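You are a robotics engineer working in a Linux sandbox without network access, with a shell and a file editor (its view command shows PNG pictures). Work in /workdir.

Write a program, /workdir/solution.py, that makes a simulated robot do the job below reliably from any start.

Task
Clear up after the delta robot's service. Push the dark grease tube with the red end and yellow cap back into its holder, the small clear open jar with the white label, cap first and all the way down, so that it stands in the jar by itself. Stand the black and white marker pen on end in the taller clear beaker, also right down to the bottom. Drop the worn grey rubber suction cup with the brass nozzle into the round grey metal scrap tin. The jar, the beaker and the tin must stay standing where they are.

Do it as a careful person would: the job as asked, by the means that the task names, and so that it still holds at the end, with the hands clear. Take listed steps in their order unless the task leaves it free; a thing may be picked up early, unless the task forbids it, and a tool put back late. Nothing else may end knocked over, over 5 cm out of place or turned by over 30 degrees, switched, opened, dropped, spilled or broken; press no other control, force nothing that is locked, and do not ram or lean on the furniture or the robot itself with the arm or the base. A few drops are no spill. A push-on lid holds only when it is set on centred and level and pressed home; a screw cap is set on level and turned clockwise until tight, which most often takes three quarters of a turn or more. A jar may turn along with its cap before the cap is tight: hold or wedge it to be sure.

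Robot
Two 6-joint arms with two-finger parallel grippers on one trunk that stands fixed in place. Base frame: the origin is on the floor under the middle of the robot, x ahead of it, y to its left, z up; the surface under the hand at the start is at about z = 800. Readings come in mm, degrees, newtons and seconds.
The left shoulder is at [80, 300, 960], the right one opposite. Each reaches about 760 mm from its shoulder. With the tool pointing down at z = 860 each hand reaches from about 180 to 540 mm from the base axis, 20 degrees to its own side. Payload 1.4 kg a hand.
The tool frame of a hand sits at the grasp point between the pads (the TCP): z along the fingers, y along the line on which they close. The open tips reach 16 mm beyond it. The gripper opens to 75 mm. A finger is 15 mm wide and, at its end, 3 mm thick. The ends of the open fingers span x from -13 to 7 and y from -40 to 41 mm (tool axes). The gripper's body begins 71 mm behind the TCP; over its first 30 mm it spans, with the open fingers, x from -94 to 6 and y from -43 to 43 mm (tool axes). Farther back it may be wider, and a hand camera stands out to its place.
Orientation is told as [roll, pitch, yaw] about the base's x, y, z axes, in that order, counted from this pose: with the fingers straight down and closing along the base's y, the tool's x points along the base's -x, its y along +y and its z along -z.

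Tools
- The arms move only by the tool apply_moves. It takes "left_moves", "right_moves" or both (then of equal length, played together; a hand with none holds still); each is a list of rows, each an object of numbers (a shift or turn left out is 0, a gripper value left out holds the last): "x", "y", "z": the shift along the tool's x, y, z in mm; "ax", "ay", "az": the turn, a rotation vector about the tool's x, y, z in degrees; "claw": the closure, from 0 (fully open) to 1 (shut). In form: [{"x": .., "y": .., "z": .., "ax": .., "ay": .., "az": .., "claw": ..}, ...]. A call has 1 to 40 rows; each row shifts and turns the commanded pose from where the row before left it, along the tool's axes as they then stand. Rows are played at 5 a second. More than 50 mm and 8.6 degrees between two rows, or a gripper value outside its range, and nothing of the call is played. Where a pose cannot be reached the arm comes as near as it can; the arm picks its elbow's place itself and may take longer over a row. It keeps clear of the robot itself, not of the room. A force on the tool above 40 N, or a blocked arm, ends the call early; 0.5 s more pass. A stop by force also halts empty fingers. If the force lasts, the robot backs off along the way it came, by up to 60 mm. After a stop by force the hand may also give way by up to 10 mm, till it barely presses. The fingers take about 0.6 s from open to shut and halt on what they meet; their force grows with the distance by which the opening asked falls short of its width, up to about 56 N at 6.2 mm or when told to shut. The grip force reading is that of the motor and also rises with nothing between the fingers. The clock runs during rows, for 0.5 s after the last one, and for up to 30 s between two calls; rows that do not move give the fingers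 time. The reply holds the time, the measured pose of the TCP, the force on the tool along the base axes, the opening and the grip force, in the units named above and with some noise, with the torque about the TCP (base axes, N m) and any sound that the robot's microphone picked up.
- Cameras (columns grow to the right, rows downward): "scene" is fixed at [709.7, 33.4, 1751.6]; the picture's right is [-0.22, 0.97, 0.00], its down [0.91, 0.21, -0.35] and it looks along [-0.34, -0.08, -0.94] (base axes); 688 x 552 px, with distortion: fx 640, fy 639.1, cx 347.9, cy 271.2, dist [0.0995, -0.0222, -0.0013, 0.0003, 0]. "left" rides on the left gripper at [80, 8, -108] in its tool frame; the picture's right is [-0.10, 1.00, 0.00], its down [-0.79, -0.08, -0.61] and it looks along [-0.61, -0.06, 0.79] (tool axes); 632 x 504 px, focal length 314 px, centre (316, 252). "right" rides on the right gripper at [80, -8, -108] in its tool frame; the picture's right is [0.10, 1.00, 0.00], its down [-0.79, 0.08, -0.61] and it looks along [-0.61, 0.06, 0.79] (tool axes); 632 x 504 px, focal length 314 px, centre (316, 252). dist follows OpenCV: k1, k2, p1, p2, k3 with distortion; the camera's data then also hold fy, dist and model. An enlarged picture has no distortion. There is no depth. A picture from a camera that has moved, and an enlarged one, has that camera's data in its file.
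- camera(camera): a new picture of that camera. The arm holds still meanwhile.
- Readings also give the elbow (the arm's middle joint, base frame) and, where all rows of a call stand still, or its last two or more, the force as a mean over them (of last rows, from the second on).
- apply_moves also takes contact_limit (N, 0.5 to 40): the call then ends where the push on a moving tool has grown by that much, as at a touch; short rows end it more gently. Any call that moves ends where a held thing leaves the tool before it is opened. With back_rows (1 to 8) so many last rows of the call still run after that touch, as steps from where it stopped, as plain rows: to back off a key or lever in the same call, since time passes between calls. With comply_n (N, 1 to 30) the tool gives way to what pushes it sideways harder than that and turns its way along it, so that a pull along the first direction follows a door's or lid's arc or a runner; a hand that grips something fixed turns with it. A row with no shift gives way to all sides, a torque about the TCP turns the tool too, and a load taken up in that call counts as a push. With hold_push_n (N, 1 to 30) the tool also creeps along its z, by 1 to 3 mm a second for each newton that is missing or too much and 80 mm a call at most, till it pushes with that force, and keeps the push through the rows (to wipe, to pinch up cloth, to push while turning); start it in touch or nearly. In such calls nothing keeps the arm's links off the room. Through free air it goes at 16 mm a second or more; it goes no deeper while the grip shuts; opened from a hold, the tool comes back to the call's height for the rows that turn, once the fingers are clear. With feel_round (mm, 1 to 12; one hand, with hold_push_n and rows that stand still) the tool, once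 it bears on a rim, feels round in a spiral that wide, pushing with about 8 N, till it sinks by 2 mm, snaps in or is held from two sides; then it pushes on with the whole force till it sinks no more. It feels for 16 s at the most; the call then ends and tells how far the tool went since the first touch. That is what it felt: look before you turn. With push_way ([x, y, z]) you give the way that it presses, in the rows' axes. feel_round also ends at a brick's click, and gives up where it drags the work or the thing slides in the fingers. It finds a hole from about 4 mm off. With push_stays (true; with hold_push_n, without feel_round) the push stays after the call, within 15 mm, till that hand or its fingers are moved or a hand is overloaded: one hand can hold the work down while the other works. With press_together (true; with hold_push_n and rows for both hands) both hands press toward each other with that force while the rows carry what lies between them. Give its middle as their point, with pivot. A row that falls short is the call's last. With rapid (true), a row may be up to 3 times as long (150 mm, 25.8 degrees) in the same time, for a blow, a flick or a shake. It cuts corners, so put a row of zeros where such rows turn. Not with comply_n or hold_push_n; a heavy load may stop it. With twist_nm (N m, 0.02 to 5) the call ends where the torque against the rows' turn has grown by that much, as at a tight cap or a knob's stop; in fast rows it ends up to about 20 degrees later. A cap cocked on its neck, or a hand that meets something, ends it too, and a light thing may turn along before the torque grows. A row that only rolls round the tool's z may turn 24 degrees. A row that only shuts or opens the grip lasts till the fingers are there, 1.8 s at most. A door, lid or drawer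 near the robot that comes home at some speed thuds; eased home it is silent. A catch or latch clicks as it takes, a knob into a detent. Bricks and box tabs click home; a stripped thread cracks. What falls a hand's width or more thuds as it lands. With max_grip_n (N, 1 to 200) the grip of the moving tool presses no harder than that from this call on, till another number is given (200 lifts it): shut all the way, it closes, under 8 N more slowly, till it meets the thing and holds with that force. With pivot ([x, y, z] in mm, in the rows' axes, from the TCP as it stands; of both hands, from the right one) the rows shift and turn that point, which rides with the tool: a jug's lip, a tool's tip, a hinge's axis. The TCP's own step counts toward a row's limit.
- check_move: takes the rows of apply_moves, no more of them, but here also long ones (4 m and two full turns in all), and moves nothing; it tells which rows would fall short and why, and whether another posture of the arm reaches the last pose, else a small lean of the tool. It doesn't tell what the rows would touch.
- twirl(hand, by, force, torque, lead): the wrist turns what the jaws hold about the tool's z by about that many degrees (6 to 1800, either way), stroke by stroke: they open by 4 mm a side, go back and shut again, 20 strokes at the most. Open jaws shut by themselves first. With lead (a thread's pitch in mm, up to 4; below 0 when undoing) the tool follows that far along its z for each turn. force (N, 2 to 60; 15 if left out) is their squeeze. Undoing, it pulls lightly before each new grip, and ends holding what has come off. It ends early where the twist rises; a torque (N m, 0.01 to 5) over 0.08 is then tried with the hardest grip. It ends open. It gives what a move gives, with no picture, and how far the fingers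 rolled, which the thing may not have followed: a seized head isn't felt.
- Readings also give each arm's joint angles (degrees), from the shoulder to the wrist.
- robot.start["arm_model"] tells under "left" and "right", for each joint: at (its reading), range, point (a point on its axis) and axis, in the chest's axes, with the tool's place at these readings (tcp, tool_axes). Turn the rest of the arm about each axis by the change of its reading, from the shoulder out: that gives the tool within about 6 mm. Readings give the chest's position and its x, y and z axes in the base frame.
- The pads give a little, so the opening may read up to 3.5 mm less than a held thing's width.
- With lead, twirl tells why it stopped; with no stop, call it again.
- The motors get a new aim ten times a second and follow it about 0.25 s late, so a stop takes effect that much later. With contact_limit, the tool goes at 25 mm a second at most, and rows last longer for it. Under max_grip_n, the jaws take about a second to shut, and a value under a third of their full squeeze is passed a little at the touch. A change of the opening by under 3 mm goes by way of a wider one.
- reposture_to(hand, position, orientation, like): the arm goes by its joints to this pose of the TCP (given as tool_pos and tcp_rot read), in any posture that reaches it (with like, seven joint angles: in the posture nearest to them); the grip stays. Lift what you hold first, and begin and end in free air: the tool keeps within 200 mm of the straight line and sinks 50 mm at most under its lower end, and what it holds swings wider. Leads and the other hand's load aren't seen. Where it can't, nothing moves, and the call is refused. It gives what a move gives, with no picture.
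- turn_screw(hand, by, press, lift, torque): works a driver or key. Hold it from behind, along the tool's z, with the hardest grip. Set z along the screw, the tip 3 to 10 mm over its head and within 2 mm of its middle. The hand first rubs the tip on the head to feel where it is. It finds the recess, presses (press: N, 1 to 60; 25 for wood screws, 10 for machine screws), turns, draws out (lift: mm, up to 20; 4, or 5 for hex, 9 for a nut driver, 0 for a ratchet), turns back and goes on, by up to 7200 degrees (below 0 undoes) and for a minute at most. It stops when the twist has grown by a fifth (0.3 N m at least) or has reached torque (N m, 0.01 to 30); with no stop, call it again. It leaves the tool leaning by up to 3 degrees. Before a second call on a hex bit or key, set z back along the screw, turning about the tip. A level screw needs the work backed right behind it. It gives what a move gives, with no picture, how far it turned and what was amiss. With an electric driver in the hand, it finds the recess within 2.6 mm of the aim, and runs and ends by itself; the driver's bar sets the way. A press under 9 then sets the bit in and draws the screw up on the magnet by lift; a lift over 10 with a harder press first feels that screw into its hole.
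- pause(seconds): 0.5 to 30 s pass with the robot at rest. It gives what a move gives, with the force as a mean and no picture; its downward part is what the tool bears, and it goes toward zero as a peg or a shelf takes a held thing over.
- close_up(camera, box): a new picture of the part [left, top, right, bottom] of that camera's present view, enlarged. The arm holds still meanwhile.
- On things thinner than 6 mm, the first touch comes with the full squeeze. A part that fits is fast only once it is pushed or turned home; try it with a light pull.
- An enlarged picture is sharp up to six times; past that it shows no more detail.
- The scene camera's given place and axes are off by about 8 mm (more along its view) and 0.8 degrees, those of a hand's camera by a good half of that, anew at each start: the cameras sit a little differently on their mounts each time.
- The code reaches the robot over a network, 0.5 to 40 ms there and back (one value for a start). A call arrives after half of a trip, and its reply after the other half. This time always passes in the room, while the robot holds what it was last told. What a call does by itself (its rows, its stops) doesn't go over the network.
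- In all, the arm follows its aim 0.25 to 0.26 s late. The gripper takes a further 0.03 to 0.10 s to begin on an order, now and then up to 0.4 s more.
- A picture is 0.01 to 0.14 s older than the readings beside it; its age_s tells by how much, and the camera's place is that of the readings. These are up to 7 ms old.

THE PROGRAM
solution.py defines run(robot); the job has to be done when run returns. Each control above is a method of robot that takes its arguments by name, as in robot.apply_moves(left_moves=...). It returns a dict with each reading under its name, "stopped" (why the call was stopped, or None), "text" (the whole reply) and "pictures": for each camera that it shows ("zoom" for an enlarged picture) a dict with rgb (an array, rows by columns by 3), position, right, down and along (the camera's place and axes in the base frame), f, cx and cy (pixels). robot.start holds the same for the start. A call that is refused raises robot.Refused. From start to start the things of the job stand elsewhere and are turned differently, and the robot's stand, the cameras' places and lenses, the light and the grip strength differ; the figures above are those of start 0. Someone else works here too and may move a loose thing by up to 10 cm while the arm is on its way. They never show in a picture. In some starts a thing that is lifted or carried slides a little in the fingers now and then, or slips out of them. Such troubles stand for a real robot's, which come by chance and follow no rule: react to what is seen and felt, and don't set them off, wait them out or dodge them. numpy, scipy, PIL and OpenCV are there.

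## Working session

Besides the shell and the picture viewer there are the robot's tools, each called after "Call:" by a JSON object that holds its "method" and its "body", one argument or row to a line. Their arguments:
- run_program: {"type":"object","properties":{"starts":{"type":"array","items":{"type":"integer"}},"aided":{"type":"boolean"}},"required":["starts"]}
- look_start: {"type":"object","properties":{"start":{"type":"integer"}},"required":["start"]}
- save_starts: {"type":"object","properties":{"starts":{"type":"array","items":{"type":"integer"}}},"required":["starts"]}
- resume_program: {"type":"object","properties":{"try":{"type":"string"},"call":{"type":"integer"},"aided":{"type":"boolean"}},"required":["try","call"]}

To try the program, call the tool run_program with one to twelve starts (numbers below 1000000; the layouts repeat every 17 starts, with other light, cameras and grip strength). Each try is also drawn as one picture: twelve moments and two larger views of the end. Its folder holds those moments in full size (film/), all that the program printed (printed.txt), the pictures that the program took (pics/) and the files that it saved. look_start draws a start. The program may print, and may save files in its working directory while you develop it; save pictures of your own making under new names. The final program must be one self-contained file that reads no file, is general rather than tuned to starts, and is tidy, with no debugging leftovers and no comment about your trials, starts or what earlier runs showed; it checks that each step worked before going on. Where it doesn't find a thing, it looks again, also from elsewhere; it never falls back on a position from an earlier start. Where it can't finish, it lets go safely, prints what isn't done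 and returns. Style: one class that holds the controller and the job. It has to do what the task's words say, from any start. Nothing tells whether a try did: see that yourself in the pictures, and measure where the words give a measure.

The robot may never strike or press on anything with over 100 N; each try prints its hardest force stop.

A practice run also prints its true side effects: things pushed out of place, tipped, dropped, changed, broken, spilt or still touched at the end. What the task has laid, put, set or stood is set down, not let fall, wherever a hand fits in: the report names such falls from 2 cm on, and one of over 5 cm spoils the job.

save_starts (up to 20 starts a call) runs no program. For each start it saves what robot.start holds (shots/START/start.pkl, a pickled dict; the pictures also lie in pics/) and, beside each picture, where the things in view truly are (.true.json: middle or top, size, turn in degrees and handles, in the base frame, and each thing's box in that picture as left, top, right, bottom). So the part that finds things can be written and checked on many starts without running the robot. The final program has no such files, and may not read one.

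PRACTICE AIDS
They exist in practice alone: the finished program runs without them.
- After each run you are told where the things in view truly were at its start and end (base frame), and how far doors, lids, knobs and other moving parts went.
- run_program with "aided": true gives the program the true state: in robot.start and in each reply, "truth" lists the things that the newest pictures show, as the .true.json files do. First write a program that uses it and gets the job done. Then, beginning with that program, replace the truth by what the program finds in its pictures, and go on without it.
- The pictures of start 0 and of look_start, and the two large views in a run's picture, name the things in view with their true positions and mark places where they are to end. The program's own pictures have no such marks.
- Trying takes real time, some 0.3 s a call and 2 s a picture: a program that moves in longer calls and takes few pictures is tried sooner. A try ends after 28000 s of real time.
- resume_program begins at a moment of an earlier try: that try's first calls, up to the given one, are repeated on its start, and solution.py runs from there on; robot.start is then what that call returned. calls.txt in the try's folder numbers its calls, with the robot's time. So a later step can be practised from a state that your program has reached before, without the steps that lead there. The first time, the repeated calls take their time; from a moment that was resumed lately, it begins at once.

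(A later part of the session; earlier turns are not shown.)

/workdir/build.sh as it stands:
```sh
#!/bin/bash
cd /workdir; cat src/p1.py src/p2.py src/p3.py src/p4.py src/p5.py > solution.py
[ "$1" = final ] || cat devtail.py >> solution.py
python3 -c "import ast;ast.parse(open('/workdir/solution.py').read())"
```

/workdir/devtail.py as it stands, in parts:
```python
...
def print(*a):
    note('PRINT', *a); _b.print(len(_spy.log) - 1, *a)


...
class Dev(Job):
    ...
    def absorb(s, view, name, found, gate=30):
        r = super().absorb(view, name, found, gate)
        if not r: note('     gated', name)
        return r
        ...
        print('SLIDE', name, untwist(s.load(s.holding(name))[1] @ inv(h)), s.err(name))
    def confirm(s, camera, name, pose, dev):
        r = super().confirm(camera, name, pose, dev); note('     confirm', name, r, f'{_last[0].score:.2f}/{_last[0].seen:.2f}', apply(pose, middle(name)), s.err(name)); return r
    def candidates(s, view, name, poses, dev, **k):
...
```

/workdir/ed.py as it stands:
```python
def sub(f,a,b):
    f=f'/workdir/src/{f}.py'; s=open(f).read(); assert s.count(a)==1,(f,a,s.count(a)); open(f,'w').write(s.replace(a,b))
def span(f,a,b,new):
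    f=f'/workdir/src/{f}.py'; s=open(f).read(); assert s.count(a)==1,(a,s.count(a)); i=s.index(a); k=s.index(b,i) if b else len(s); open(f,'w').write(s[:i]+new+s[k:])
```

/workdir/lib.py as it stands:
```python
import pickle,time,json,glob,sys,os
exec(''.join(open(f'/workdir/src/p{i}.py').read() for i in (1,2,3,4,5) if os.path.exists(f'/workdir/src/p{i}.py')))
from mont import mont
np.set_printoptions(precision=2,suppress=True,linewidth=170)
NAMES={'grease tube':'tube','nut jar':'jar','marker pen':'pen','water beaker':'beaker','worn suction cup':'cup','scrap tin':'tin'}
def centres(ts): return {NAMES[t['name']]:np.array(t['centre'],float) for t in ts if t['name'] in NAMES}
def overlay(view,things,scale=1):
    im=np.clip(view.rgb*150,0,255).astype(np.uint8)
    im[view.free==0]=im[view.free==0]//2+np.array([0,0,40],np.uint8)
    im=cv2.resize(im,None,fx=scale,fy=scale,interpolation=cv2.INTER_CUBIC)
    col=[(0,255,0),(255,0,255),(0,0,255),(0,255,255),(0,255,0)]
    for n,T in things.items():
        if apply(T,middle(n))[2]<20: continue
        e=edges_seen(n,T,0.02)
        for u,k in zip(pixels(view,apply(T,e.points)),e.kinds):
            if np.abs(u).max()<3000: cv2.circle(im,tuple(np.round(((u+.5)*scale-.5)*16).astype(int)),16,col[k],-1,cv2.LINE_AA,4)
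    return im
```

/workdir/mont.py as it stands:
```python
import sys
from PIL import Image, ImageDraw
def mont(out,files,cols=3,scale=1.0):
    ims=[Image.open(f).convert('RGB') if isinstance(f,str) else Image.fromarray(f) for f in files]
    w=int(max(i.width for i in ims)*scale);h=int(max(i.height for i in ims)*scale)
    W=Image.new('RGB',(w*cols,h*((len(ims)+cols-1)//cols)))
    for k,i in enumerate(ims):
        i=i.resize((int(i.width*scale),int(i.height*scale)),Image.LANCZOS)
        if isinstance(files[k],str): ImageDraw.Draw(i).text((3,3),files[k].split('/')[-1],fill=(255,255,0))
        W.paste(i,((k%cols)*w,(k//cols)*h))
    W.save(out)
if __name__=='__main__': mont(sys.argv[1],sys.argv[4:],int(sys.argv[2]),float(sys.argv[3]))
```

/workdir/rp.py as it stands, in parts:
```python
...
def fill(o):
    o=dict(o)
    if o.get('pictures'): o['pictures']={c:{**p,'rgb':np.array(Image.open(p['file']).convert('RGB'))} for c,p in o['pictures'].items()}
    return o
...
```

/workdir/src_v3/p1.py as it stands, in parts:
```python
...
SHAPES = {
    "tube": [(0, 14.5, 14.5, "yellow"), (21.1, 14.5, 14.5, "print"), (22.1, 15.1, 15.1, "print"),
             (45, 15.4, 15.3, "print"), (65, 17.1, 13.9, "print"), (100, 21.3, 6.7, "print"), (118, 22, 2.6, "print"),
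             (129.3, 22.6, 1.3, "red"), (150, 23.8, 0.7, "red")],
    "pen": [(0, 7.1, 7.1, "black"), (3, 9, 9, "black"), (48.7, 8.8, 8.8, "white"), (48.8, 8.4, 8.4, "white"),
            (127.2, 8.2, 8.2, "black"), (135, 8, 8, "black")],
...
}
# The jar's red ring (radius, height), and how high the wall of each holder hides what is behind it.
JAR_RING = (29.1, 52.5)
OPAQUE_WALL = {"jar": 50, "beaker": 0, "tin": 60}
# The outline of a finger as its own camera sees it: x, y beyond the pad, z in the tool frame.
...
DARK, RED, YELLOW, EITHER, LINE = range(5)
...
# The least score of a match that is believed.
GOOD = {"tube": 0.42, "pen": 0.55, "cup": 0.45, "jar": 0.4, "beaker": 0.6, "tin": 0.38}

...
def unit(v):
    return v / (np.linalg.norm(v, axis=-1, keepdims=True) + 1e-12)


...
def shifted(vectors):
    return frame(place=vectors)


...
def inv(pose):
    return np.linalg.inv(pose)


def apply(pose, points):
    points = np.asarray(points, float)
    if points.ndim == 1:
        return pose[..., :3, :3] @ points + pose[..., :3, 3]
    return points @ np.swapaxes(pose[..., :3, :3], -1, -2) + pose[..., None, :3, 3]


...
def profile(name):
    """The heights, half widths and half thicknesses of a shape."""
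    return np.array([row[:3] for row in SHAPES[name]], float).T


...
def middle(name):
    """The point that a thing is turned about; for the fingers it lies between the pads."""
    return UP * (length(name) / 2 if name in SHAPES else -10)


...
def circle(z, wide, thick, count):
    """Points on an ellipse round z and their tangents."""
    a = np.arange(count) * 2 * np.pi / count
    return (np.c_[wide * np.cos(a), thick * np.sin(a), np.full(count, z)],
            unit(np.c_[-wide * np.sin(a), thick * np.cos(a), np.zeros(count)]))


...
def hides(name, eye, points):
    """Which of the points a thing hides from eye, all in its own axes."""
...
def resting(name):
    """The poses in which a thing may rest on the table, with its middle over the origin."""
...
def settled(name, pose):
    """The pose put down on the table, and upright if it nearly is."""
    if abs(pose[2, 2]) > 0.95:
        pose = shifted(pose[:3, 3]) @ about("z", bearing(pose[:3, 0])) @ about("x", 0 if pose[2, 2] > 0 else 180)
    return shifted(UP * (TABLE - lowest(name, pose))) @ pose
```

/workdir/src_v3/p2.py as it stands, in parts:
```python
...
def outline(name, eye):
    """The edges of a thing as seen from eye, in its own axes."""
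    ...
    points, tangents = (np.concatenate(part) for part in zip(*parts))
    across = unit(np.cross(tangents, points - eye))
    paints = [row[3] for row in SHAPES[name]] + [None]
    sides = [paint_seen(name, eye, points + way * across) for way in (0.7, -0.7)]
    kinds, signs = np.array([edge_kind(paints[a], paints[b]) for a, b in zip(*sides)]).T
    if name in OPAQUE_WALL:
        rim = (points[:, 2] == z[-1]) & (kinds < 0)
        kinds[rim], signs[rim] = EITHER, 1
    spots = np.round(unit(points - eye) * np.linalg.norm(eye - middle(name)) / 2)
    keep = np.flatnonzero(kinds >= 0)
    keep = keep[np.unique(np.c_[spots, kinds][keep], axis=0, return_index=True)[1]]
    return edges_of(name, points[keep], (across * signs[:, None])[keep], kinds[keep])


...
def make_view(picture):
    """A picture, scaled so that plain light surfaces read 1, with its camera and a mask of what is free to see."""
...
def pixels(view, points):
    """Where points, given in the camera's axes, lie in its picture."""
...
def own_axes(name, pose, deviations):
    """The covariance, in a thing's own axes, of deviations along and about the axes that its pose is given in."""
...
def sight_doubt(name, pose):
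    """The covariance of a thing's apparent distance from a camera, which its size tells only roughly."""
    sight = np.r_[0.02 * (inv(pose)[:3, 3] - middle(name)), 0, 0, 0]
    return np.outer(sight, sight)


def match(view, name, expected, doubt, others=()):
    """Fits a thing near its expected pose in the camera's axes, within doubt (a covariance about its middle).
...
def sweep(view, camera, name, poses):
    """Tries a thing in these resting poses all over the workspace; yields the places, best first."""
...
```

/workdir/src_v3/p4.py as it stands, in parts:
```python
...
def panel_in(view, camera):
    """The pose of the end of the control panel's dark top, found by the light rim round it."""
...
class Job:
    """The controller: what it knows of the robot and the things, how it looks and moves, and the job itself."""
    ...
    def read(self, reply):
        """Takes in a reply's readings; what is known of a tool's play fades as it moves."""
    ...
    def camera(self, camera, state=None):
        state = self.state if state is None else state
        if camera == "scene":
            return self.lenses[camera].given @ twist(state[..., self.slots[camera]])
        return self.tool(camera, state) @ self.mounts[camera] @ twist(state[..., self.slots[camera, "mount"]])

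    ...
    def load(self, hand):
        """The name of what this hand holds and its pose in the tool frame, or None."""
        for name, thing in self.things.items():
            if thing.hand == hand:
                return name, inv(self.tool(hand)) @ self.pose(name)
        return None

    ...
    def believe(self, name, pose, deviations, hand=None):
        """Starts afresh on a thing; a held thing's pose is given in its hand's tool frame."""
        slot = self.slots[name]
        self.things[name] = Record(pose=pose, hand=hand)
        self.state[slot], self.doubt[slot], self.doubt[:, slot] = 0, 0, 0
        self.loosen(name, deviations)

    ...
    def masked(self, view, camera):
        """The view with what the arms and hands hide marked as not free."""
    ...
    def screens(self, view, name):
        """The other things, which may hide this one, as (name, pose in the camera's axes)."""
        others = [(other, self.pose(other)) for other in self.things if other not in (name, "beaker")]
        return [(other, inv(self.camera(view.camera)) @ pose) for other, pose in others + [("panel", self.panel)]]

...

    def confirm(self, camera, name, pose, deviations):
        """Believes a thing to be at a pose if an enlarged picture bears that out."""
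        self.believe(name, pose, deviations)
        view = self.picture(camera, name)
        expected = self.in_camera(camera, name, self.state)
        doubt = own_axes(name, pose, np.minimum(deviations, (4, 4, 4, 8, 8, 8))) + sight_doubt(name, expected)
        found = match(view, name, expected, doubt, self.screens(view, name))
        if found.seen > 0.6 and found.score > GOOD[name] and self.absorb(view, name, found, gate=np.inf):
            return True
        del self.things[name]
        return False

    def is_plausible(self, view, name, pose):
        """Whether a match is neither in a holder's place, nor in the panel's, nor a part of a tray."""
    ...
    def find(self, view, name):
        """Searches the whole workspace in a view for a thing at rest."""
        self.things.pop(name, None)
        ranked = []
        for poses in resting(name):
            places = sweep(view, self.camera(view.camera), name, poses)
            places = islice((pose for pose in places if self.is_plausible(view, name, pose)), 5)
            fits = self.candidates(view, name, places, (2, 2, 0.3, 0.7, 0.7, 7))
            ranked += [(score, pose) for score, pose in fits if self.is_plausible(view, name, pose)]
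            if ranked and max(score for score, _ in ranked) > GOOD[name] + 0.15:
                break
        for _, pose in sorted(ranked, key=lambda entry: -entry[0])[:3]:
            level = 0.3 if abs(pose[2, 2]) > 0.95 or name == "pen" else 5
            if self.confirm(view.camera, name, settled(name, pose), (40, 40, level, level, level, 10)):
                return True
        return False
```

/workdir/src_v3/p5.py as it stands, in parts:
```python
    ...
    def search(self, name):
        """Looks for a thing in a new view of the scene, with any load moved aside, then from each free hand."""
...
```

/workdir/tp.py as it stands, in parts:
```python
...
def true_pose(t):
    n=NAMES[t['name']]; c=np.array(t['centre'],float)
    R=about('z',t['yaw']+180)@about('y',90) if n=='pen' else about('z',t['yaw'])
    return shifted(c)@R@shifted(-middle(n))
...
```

```bash
cd /workdir && cat > t42.py <<'E'
from tp import *
def one(s):
    st=pickle.load(open(f'shots/{s}/start.pkl','rb'))
    t=json.load(open(glob.glob(f'shots/{s}/pics/*scene.true.json')[0])); t=t if isinstance(t,list) else t['things']
    truth={NAMES[x['name']]:true_pose(x) for x in t if x['name'] in NAMES}
    j=Job(Record(start=st,Refused=ValueError)); v=j.masked(make_view(st['pictures']['scene']),'scene')
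    j.panel=panel_in(v,j.camera('scene')); out={}
    for name in ("jar", "tin", "cup", "pen", "tube", "beaker"):
        if name not in truth: continue
        ranked=[]
        for poses in resting(name)[:1 if name!='beaker' else None]:
            places=sweep(v,j.camera('scene'),name,poses)
            places=list(islice((p for p in places if j.is_plausible(v,name,p)),8))
            cam,scr=j.camera('scene'),j.screens(v,name)
            for p in places:
                e=inv(cam)@p; f=match(v,name,e,own_axes(name,p,(2,2,.3,.7,.7,7))+sight_doubt(name,e),scr)
                if f.seen>0.35 and j.is_plausible(v,name,cam@f.pose):
                    d=np.linalg.norm((apply(settled(name,p),middle(name))-apply(truth[name],middle(name)))[:2])
                    ranked.append((float(f.score),float(f.seen),float(d),p))
        tr=max([r for r in ranked if r[2]<45],default=None,key=lambda r:r[0]); fa=max([r for r in ranked if r[2]>=45 and r[1]>0.6],default=None,key=lambda r:r[0])
        out[name]=(tr and tr[:3],fa and (*fa[:2],*apply(fa[3],middle(name))[:2].round()))
        if tr: j.believe(name,settled(name,tr[3]),(4,4,.3,.3,.3,5))
    return out
for s in sys.argv[1:]: pickle.dump(one(s),open(f'tmp/sc_{s}.pkl','wb'))
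E
time (ls shots | OMP_NUM_THREADS=1 timeout 560 xargs -P 2 -n 10 python3 t42.py 2>&1 | tail -5); ls tmp/sc_* | wc -l
cat > t43.py <<'E'
import pickle,glob,numpy as np
R={f[7:-4]:pickle.load(open(f,'rb')) for f in glob.glob('tmp/sc_*.pkl')}
for n in ("jar", "tin", "cup", "pen", "tube", "beaker"):
    T=sorted((round(r[n][0][0],2),round(r[n][0][1],2),s) for s,r in R.items() if n in r and r[n][0] and r[n][0][1]>0.85)
    F=sorted(((round(r[n][1][0],2),round(r[n][1][1],2),int(r[n][1][2]),int(r[n][1][3]),s) for s,r in R.items() if n in r and r[n][1]),reverse=True)
    print(n,len(T),'missed',[s for s,r in R.items() if n in r and not r[n][0]][:14],'\n  true',T[:6],'\n  false',F[:6])
E
python3 t43.py
```

```text
97
jar 97 missed [] 
  true [(0.69, 1.0, '22'), (0.71, 1.0, '214'), (0.72, 1.0, '221'), (0.72, 1.0, '250'), (0.72, 1.0, '254'), (0.72, 1.0, '6')] 
  false [(0.32, 0.62, 619, 330, '2'), (0.29, 0.82, 491, 390, '24'), (0.29, 0.65, 601, 304, '10'), (0.28, 0.73, 607, 372, '13'), (0.28, 0.63, 503, 378, '8'), (0.26, 0.8, 639, 382, '242')]
tin 97 missed [] 
  true [(0.36, 1.0, '233'), (0.43, 1.0, '23'), (0.45, 1.0, '209'), (0.51, 1.0, '204'), (0.51, 1.0, '212'), (0.52, 1.0, '245')] 
  false [(0.41, 0.64, 561, 531, '230'), (0.39, 0.69, 753, 152, '239'), (0.38, 0.71, 964, 223, '208'), (0.38, 0.69, 768, 133, '233'), (0.37, 0.71, 774, 149, '18'), (0.34, 1.0, 518, -55, '248')]
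cup 97 missed [] 
  true [(0.67, 1.0, '22'), (0.7, 1.0, '3'), (0.7, 1.0, '32'), (0.71, 0.97, '35'), (0.72, 1.0, '227'), (0.73, 1.0, '201')] 
  false [(0.31, 1.0, 765, 282, '11'), (0.29, 1.0, 773, 264, '242'), (0.28, 1.0, 747, 238, '206'), (0.28, 1.0, 735, 306, '232'), (0.28, 1.0, 723, 322, '229'), (0.27, 1.0, 765, 262, '243')]
pen 97 missed [] 
  true [(0.68, 1.0, '245'), (0.69, 1.0, '204'), (0.69, 1.0, '23'), (0.69, 1.0, '30'), (0.7, 1.0, '240'), (0.7, 1.0, '244')] 
  false [(0.52, 0.64, 365, 282, '25'), (0.49, 1.0, 395, -16, '242'), (0.49, 1.0, 363, -8, '35'), (0.49, 0.61, 425, -244, '3'), (0.48, 1.0, 385, 36, '211'), (0.48, 1.0, 379, -68, '255')]
tube 89 missed [] 
  true [(0.53, 1.0, '248'), (0.55, 1.0, '220'), (0.57, 1.0, '203'), (0.58, 1.0, '216'), (0.58, 1.0, '224'), (0.58, 1.0, '9')] 
  false [(0.46, 0.61, 550, 269, '250'), (0.43, 0.62, 628, 437, '243'), (0.41, 0.68, 530, 271, '247'), (0.38, 0.91, 548, 269, '218'), (0.36, 1.0, 701, 161, '29'), (0.36, 1.0, 700, 166, '22')]
beaker 97 missed [] 
  true [(0.77, 1.0, '226'), (0.77, 1.0, '240'), (0.78, 1.0, '13'), (0.78, 1.0, '205'), (0.78, 1.0, '234'), (0.78, 1.0, '255')] 
  false [(0.48, 0.78, 632, 486, '33'), (0.47, 1.0, 752, 223, '3'), (0.47, 0.93, 519, 412, '223'), (0.47, 0.8, 896, 460, '207'), (0.47, 0.62, 740, 75, '17'), (0.46, 1.0, 732, 137, '16')]
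real	6m35.831s
user	12m18.575s
sys	0m21.043s
```

```bash
cd /workdir && grep -n "close_up\|confirm" runs/015_start43/notes.txt | head -12 | cut -c1-120; ls runs/015_start43/pics/*.png | head -14 | xargs -n1 basename | tr '\n' ' '
```

```text
11:#6 close_up {'camera': 'scene', 'box': [348, 263, 486, 373]}
12:     confirm jar True 0.92/1.00 [499.1  61.6 834. ] err [ 19.4 -10.2  -0. ] tilt 0/0
14:#7 close_up {'camera': 'scene', 'box': [345, 392, 483, 502]}
15:     confirm tin True 0.58/1.00 [681.8 -64.8 830. ] err [19.6 -9.7 -0. ] tilt 0/0
17:#8 close_up {'camera': 'scene', 'box': [233, 351, 371, 462]}
18:     confirm cup True 0.71/1.00 [ 526.1 -196.2  823. ] err [ 18.7 -10.7  -0. ] tilt 0/0
20:#9 close_up {'camera': 'scene', 'box': [251, 253, 392, 367]}
21:     confirm pen False 0.54/1.00 [390.3 -78.9 809. ] 
22:#10 close_up {'camera': 'scene', 'box': [251, 253, 392, 367]}
23:     confirm pen False 0.53/1.00 [390.1 -78.9 809. ] 
25:#11 close_up {'camera': 'scene', 'box': [380, 188, 541, 317]}
26:     confirm tube True 0.70/1.00 [442.  187.3 875. ] err [ 18.9 -11.6   0. ] tilt 0/0
000_left.png 000_right.png 000_scene.png 007_scene.png 008_zoom.png 009_zoom.png 010_zoom.png 011_zoom.png 012_zoom.png 013_zoom.png 015_zoom.png 016_left.png 017_right.png 018_scene.png 
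```

```bash
cd /workdir && python3 - <<'E'
import json,cv2,numpy as np,glob
ims=[]
for s in (233,23,209,204,212):
    t=json.load(open(f'shots/{s}/pics/000_scene.true.json'))['things']; b=[x['box'] for x in t if x['name']=='scrap tin'][0]
    im=cv2.imread(f'shots/{s}/pics/000_scene.png'); cx,cy=(b[0]+b[2])//2,(b[1]+b[3])//2
    c=cv2.resize(cv2.getRectSubPix(im,(110,88),(cx,cy)),(400,320),interpolation=cv2.INTER_CUBIC); cv2.putText(c,str(s),(5,22),0,0.7,(0,0,255),2); ims.append(c)
for f in ('runs/015_start43/pics/011_zoom.png',sorted(glob.glob('runs/01*_start18/pics/009_zoom.png'))[-1],sorted(glob.glob('runs/016_start65/pics/*zoom.png'))[1]): ims.append(cv2.resize(cv2.imread(f),(400,320),interpolation=cv2.INTER_AREA))
cv2.imwrite('tmp/a.png',np.vstack([np.hstack(ims[:4]),np.hstack(ims[4:])]))
E
```

```text
(no output)
```

View /workdir/tmp/a.png

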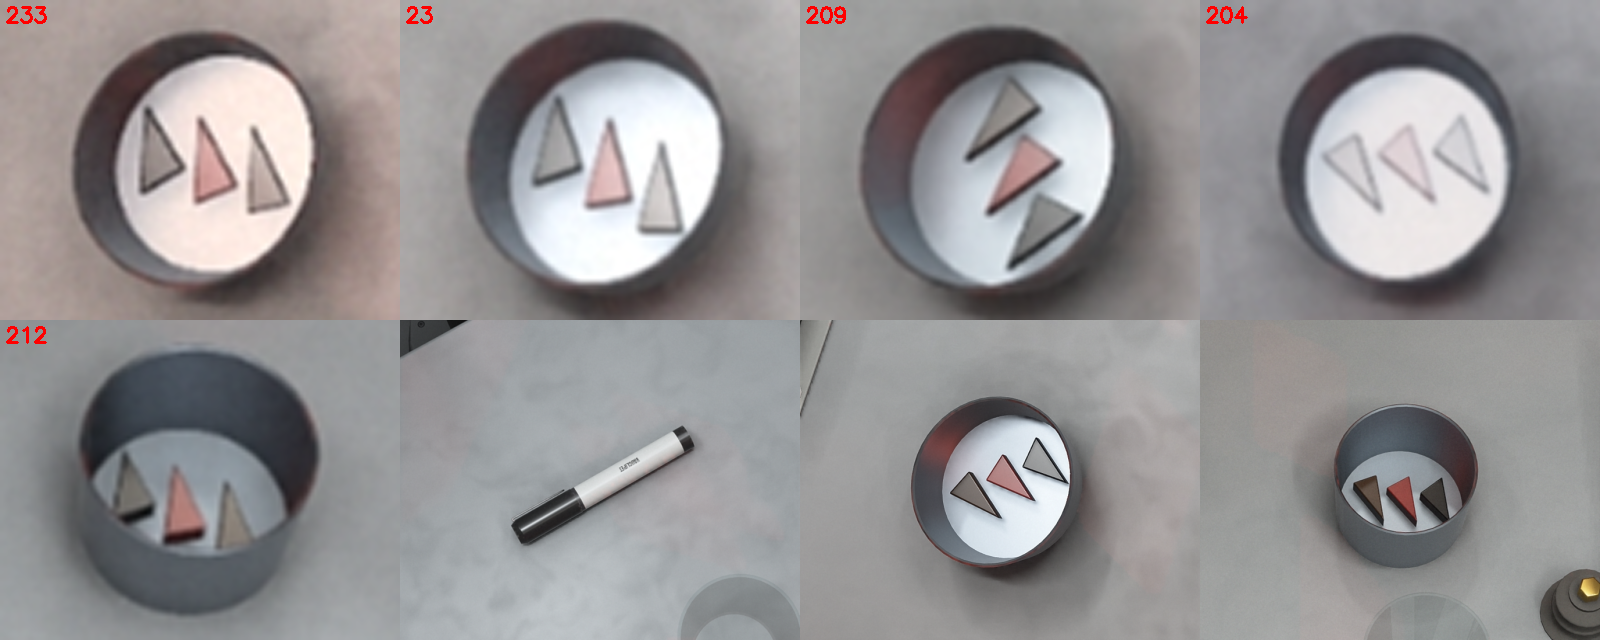

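```bash
cd /workdir && cat > t44.py <<'E'
from lib import *
import rp,re
# the first close-up of the tin in each logged run, with the pose that was tried
def cases():
    for d in sorted(glob.glob('runs/01[2-9]_*')):
        if not os.path.exists(d+'/notes.txt'): continue
        m=re.search(r"#(\d+) close_up \{'camera': 'scene'.*\n\s+confirm tin \w+ (\S+)/\S+ \[(.*?)\]",open(d+'/notes.txt').read())
        if not m: continue
        L=rp.load(d[5:]); v=make_view(rp.fill(L[int(m[1])][2])['pictures']['zoom'])
        c=np.array(m[3].split(),float); yield d[5:],v,shifted(c-middle('tin')),float(m[2])
def fit_tin(v,pose):
    e=inv(v.given)@pose
    return match(v,'tin',e,own_axes('tin',pose,(4,4,.3,.3,.3,8))+sight_doubt('tin',e))
if __name__=='__main__':
    rs,zs=np.arange(39,45.1,.5),np.arange(0,11,1.); tot=np.zeros((len(rs),len(zs)))
    for run,v,pose,old in cases():
        f=fit_tin(v,pose); eye=inv(f.pose)[:3,3]; g=cv2.GaussianBlur(v.rgb.mean(2),(0,0),1)
        s=np.zeros_like(tot)
        for i,r in enumerate(rs):
            for k,z in enumerate(zs):
                p=circle(z,r,r,72)[0]; top=p+(eye-p)*((60-z)/(eye[2]-z)); ok=np.hypot(top[:,0],top[:,1])<40
                a,b=(cv2.remap(g,pixels(v,apply(f.pose,circle(z,r+o,r+o,72)[0])).astype(np.float32)[None],None,1)[0] for o in(-.6,.6))
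                s[i,k]=(a-b)[ok].mean() if ok.any() else 0
        i,k=np.unravel_index(s.argmax(),s.shape); tot+=s/s.max(); print(run[4:],f'{old:.2f} {f.score:.2f}',rs[i],zs[k],f'{s.max():.2f}',end=' | ')
    i,k=np.unravel_index(tot.argmax(),tot.shape); print('\nbest',rs[i],zs[k]); print(np.c_[rs,tot.round()].astype(float))
E
python3 t44.py
```

```text
start15 0.71 0.71 39.0 10.0 0.75 | start16 0.61 0.62 39.0 0.0 0.30 | start17 0.52 0.52 39.5 0.0 0.49 | start18 0.38 0.42 39.5 0.0 0.34 | start22 0.64 0.65 39.5 0.0 0.42 | start23 0.49 0.48 39.0 1.0 0.33 | start24 0.56 0.61 39.5 0.0 0.38 | start26 0.61 0.61 40.5 3.0 0.38 | start16 0.62 0.62 39.0 0.0 0.30 | start27 0.56 0.51 40.0 2.0 0.51 | start28 0.68 0.55 41.0 1.0 0.48 | start29 0.64 0.63 39.5 2.0 0.81 | start30 0.71 0.72 39.0 0.0 0.45 | start31 0.60 0.61 39.5 2.0 0.37 | start37 0.52 0.52 39.0 1.0 0.47 | start38 0.52 0.51 40.5 3.0 0.31 | start39 0.53 0.49 41.5 2.0 0.19 | start40 0.46 0.43 41.0 2.0 0.28 | start41 0.49 0.57 41.0 2.0 0.40 | start42 0.67 0.66 39.5 0.0 0.45 | start43 0.58 0.58 39.5 0.0 0.47 | start44 0.60 0.59 40.0 0.0 0.49 | start45 0.48 0.47 40.0 0.0 0.61 | start46 0.55 0.51 39.0 3.0 0.19 | start47 0.66 0.66 39.0 1.0 0.37 | start48 0.52 0.53 41.0 1.0 0.12 | start50 0.57 0.57 39.5 0.0 0.38 | start54 0.64 0.64 39.5 0.0 0.34 | start57 0.67 0.69 39.5 0.0 0.38 | start65 0.45 0.64 39.0 1.0 0.20 | start1032 0.50 0.50 39.5 1.0 0.46 | 
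best 39.5 0.0
[[39.  17.  19.  19.  19.  18.  19.  19.  17.  15.  13.  12. ]
 [39.5 21.  21.  19.  19.  19.  18.  16.  14.  12.  10.   9. ]
 [40.  19.  17.  16.  16.  15.  13.  11.   9.   7.   6.   5. ]
 [40.5 13.  12.  12.  11.   9.   7.   5.   4.   3.   2.   2. ]
 [41.   8.   8.   8.   6.   4.   2.   1.   0.   0.   0.   0. ]
 [41.5  7.   6.   4.   2.   1.   0.  -0.  -0.  -0.  -0.  -0. ]
 [42.   5.   3.   1.   0.  -0.  -0.  -0.  -0.  -0.   0.   0. ]
 [42.5  3.   1.   0.  -0.  -0.  -0.  -0.   0.   0.   0.   0. ]
 [43.   1.   0.  -0.  -0.  -0.  -0.   0.   0.   0.   0.   0. ]
 [43.5  0.  -0.  -0.  -0.  -0.   0.   0.   0.   0.   0.   0. ]
 [44.  -0.  -0.  -0.   0.   0.   0.   0.   0.   0.   0.   0. ]
 [44.5 -0.  -0.   0.   0.   0.   0.   0.   0.   0.   0.   0. ]
 [45.  -0.   0.   0.   0.   0.   0.   0.   0.   0.   0.   0. ]]
```

```bash
cd /workdir && python3 - <<'E'
from ed import *
sub('p1','''# The jar's red ring (radius, height), and how high the wall of each holder hides what is behind it.
JAR_RING = (29.1, 52.5)
''','''# The jar's red ring and the edge of the tin's light floor, as (radius, height).
JAR_RING, TIN_FLOOR = (29.1, 52.5), (40, 2)
# How high the wall of each holder hides what is behind it.
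''')
sub('p2','''    spots = np.round(unit(points - eye) * np.linalg.norm(eye - middle(name)) / 2)
''','''    if name == "tin":
        floor, tangents = circle(TIN_FLOOR[1], TIN_FLOOR[0], TIN_FLOOR[0], 60)
        seen = ~hides(name, eye, floor * [1.05, 1.05, 1])
        points, across = np.r_[points, floor[seen]], np.r_[across, unit(np.cross(floor - eye, tangents))[seen]]
        kinds, signs = np.r_[kinds, np.full(seen.sum(), DARK)], np.r_[signs, np.ones(seen.sum())]
    spots = np.round(unit(points - eye) * np.linalg.norm(eye - middle(name)) / 2)
''')
E
cat > t45.py <<'E'
import lib
from t44 import *
C=list(cases())
def trial(base,r,z):
    lib.SHAPES['tin'][0]=(0,base,base,'grey'); lib.TIN_FLOOR=(r,z); profile.cache_clear(); outline.cache_clear()
    s=np.array([fit_tin(v,p).score for _,v,p,_ in C]); print(base,r,z,s.mean().round(3),np.sort(s)[:4],flush=True)
if __name__=='__main__':
  for a in eval(sys.argv[1]): trial(*a)
E
python3 - <<'E'
from t44 import *
eye=np.array([200,0,900.]); e=outline('tin',tuple(eye)); m=e.points[:,2]==2
print(m.sum(),(e.across[m,:2]*unit(e.points[m,:2])).sum(1).round(1)[:5])
E
export OMP_NUM_THREADS=1; python3 t45.py "[(44.1,40,2),(43,40,2),(42,40,2),(41,40,2),(40,40,2)]" & python3 t45.py "[(44.1,39,2),(44.1,41,2),(42,39,2),(42,41,2),(42,40,5)]"; wait
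```

```text
0 []
44.1 39 2 0.649 [0.55 0.57 0.58 0.58]
44.1 40 2 0.573 [0.42 0.47 0.48 0.5 ]
44.1 41 2 0.565 [0.4  0.42 0.46 0.47]
43 40 2 0.576 [0.41 0.46 0.47 0.48]
42 39 2 0.574 [0.42 0.45 0.46 0.49]
42 40 2 0.522 [0.36 0.41 0.43 0.44]
42 41 2 0.522 [0.37 0.41 0.44 0.44]
41 40 2 0.534 [0.35 0.4  0.4  0.46]
42 40 5 0.525 [0.3  0.37 0.41 0.43]
40 40 2 0.55 [0.39 0.41 0.43 0.43]
```

```bash
cd /workdir && python3 - <<'E'
from ed import *
sub('p2','hides(name, eye, floor * [1.05, 1.05, 1])','hides(name, eye, floor)')
E
python3 - <<'E'
from t44 import *
eye=np.array([200,0,900.]); e=outline('tin',tuple(eye)); m=e.points[:,2]==2
print(m.sum(),len(m),(e.across[m,:2]*unit(e.points[m,:2])).sum(1).round(1)[:5])
E
export OMP_NUM_THREADS=1; python3 t45.py "[(44.1,40,2),(43,40,2),(41,40,2),(44.1,39.5,1),(44.1,39.5,3),(44.1,38.5,3),(45,39.5,2)]" & python3 t45.py "[(44.1,39,2),(44.1,40.5,2),(43.5,39.5,2),(44.1,39,4),(44.1,40,0),(44.1,39,0),(44.1,39,6)]"; wait
```

```text
33 137 [1. 1. 1. 1. 1.]
44.1 40 2 0.613 [0.51 0.52 0.53 0.54]
44.1 39 2 0.642 [0.52 0.55 0.56 0.58]
43 40 2 0.638 [0.5  0.51 0.53 0.53]
44.1 40.5 2 0.572 [0.45 0.46 0.48 0.48]
41 40 2 0.581 [0.4  0.43 0.46 0.5 ]
43.5 39.5 2 0.661 [0.56 0.57 0.57 0.57]
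44.1 39.5 1 0.658 [0.58 0.58 0.59 0.59]
44.1 39.5 3 0.628 [0.53 0.56 0.57 0.57]
44.1 39 4 0.62 [0.51 0.54 0.54 0.56]
44.1 38.5 3 0.611 [0.48 0.49 0.5  0.52]
44.1 40 0 0.657 [0.55 0.58 0.58 0.59]
45 39.5 2 0.621 [0.53 0.54 0.54 0.57]
44.1 39 0 0.622 [0.45 0.52 0.53 0.55]
44.1 39 6 0.588 [0.51 0.53 0.53 0.53]
```

```bash
cd /workdir && python3 - <<'E'
from ed import *
sub('p1','(29.1, 52.5), (40, 2)','(29.1, 52.5), (39.5, 1)')
sub('p1','"beaker": 0.6, "tin": 0.38}','"beaker": 0.54, "tin": 0.4}')
sub('p4','''    def confirm(self, camera, name, pose, deviations):
        """Believes a thing to be at a pose if an enlarged picture bears that out."""
''','''    def confirm(self, camera, name, pose, deviations, least):
        """Believes a thing to be at a pose if an enlarged picture bears that out with at least this score."""
''')
sub('p4','''        if found.seen > 0.6 and found.score > GOOD[name] and self.absorb(view, name, found, gate=np.inf):
''','''        if found.seen > 0.6 and found.score > least and self.absorb(view, name, found, gate=np.inf):
''')
sub('p4','''        for _, pose in sorted(ranked, key=lambda entry: -entry[0])[:3]:
            level = 0.3 if abs(pose[2, 2]) > 0.95 or name == "pen" else 5
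            if self.confirm(view.camera, name, settled(name, pose), (40, 40, level, level, level, 10)):
''','''        for score, pose in sorted(ranked, key=lambda entry: -entry[0])[:3]:
            level = 0.3 if abs(pose[2, 2]) > 0.95 or name == "pen" else 5
            least = GOOD[name] * (0.85 if score > GOOD[name] + 0.1 else 1)
            if self.confirm(view.camera, name, settled(name, pose), (40, 40, level, level, level, 10), least):
''')
s=open('devtail.py').read().replace('def confirm(s, camera, name, pose, dev):','def confirm(s, camera, name, pose, dev, least):').replace('super().confirm(camera, name, pose, dev)','super().confirm(camera, name, pose, dev, least)'); open('devtail.py','w').write(s)
E
mkdir -p tmp/old_sc && mv tmp/sc_*.pkl tmp/old_sc/ && sed 's/for name in ("jar", "tin", "cup", "pen", "tube", "beaker"):/for name in ("jar", "tin"):/' t42.py > t46.py && (ls shots | OMP_NUM_THREADS=1 timeout 560 xargs -P 2 -n 10 python3 t46.py 2>&1 | tail -5); python3 t43.py | sed -n 4,6p; ./build.sh
```

```text
tin 97 missed [] 
  true [(0.53, 1.0, '23'), (0.63, 1.0, '0'), (0.64, 1.0, '236'), (0.66, 1.0, '255'), (0.67, 1.0, '207'), (0.67, 1.0, '212')] 
  false [(0.35, 0.68, 964, 223, '208'), (0.32, 0.66, 766, 133, '233'), (0.3, 1.0, 739, 232, '243'), (0.3, 0.79, 1008, 0, '216'), (0.29, 1.0, 749, 230, '242'), (0.29, 1.0, 735, 208, '20')]
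```

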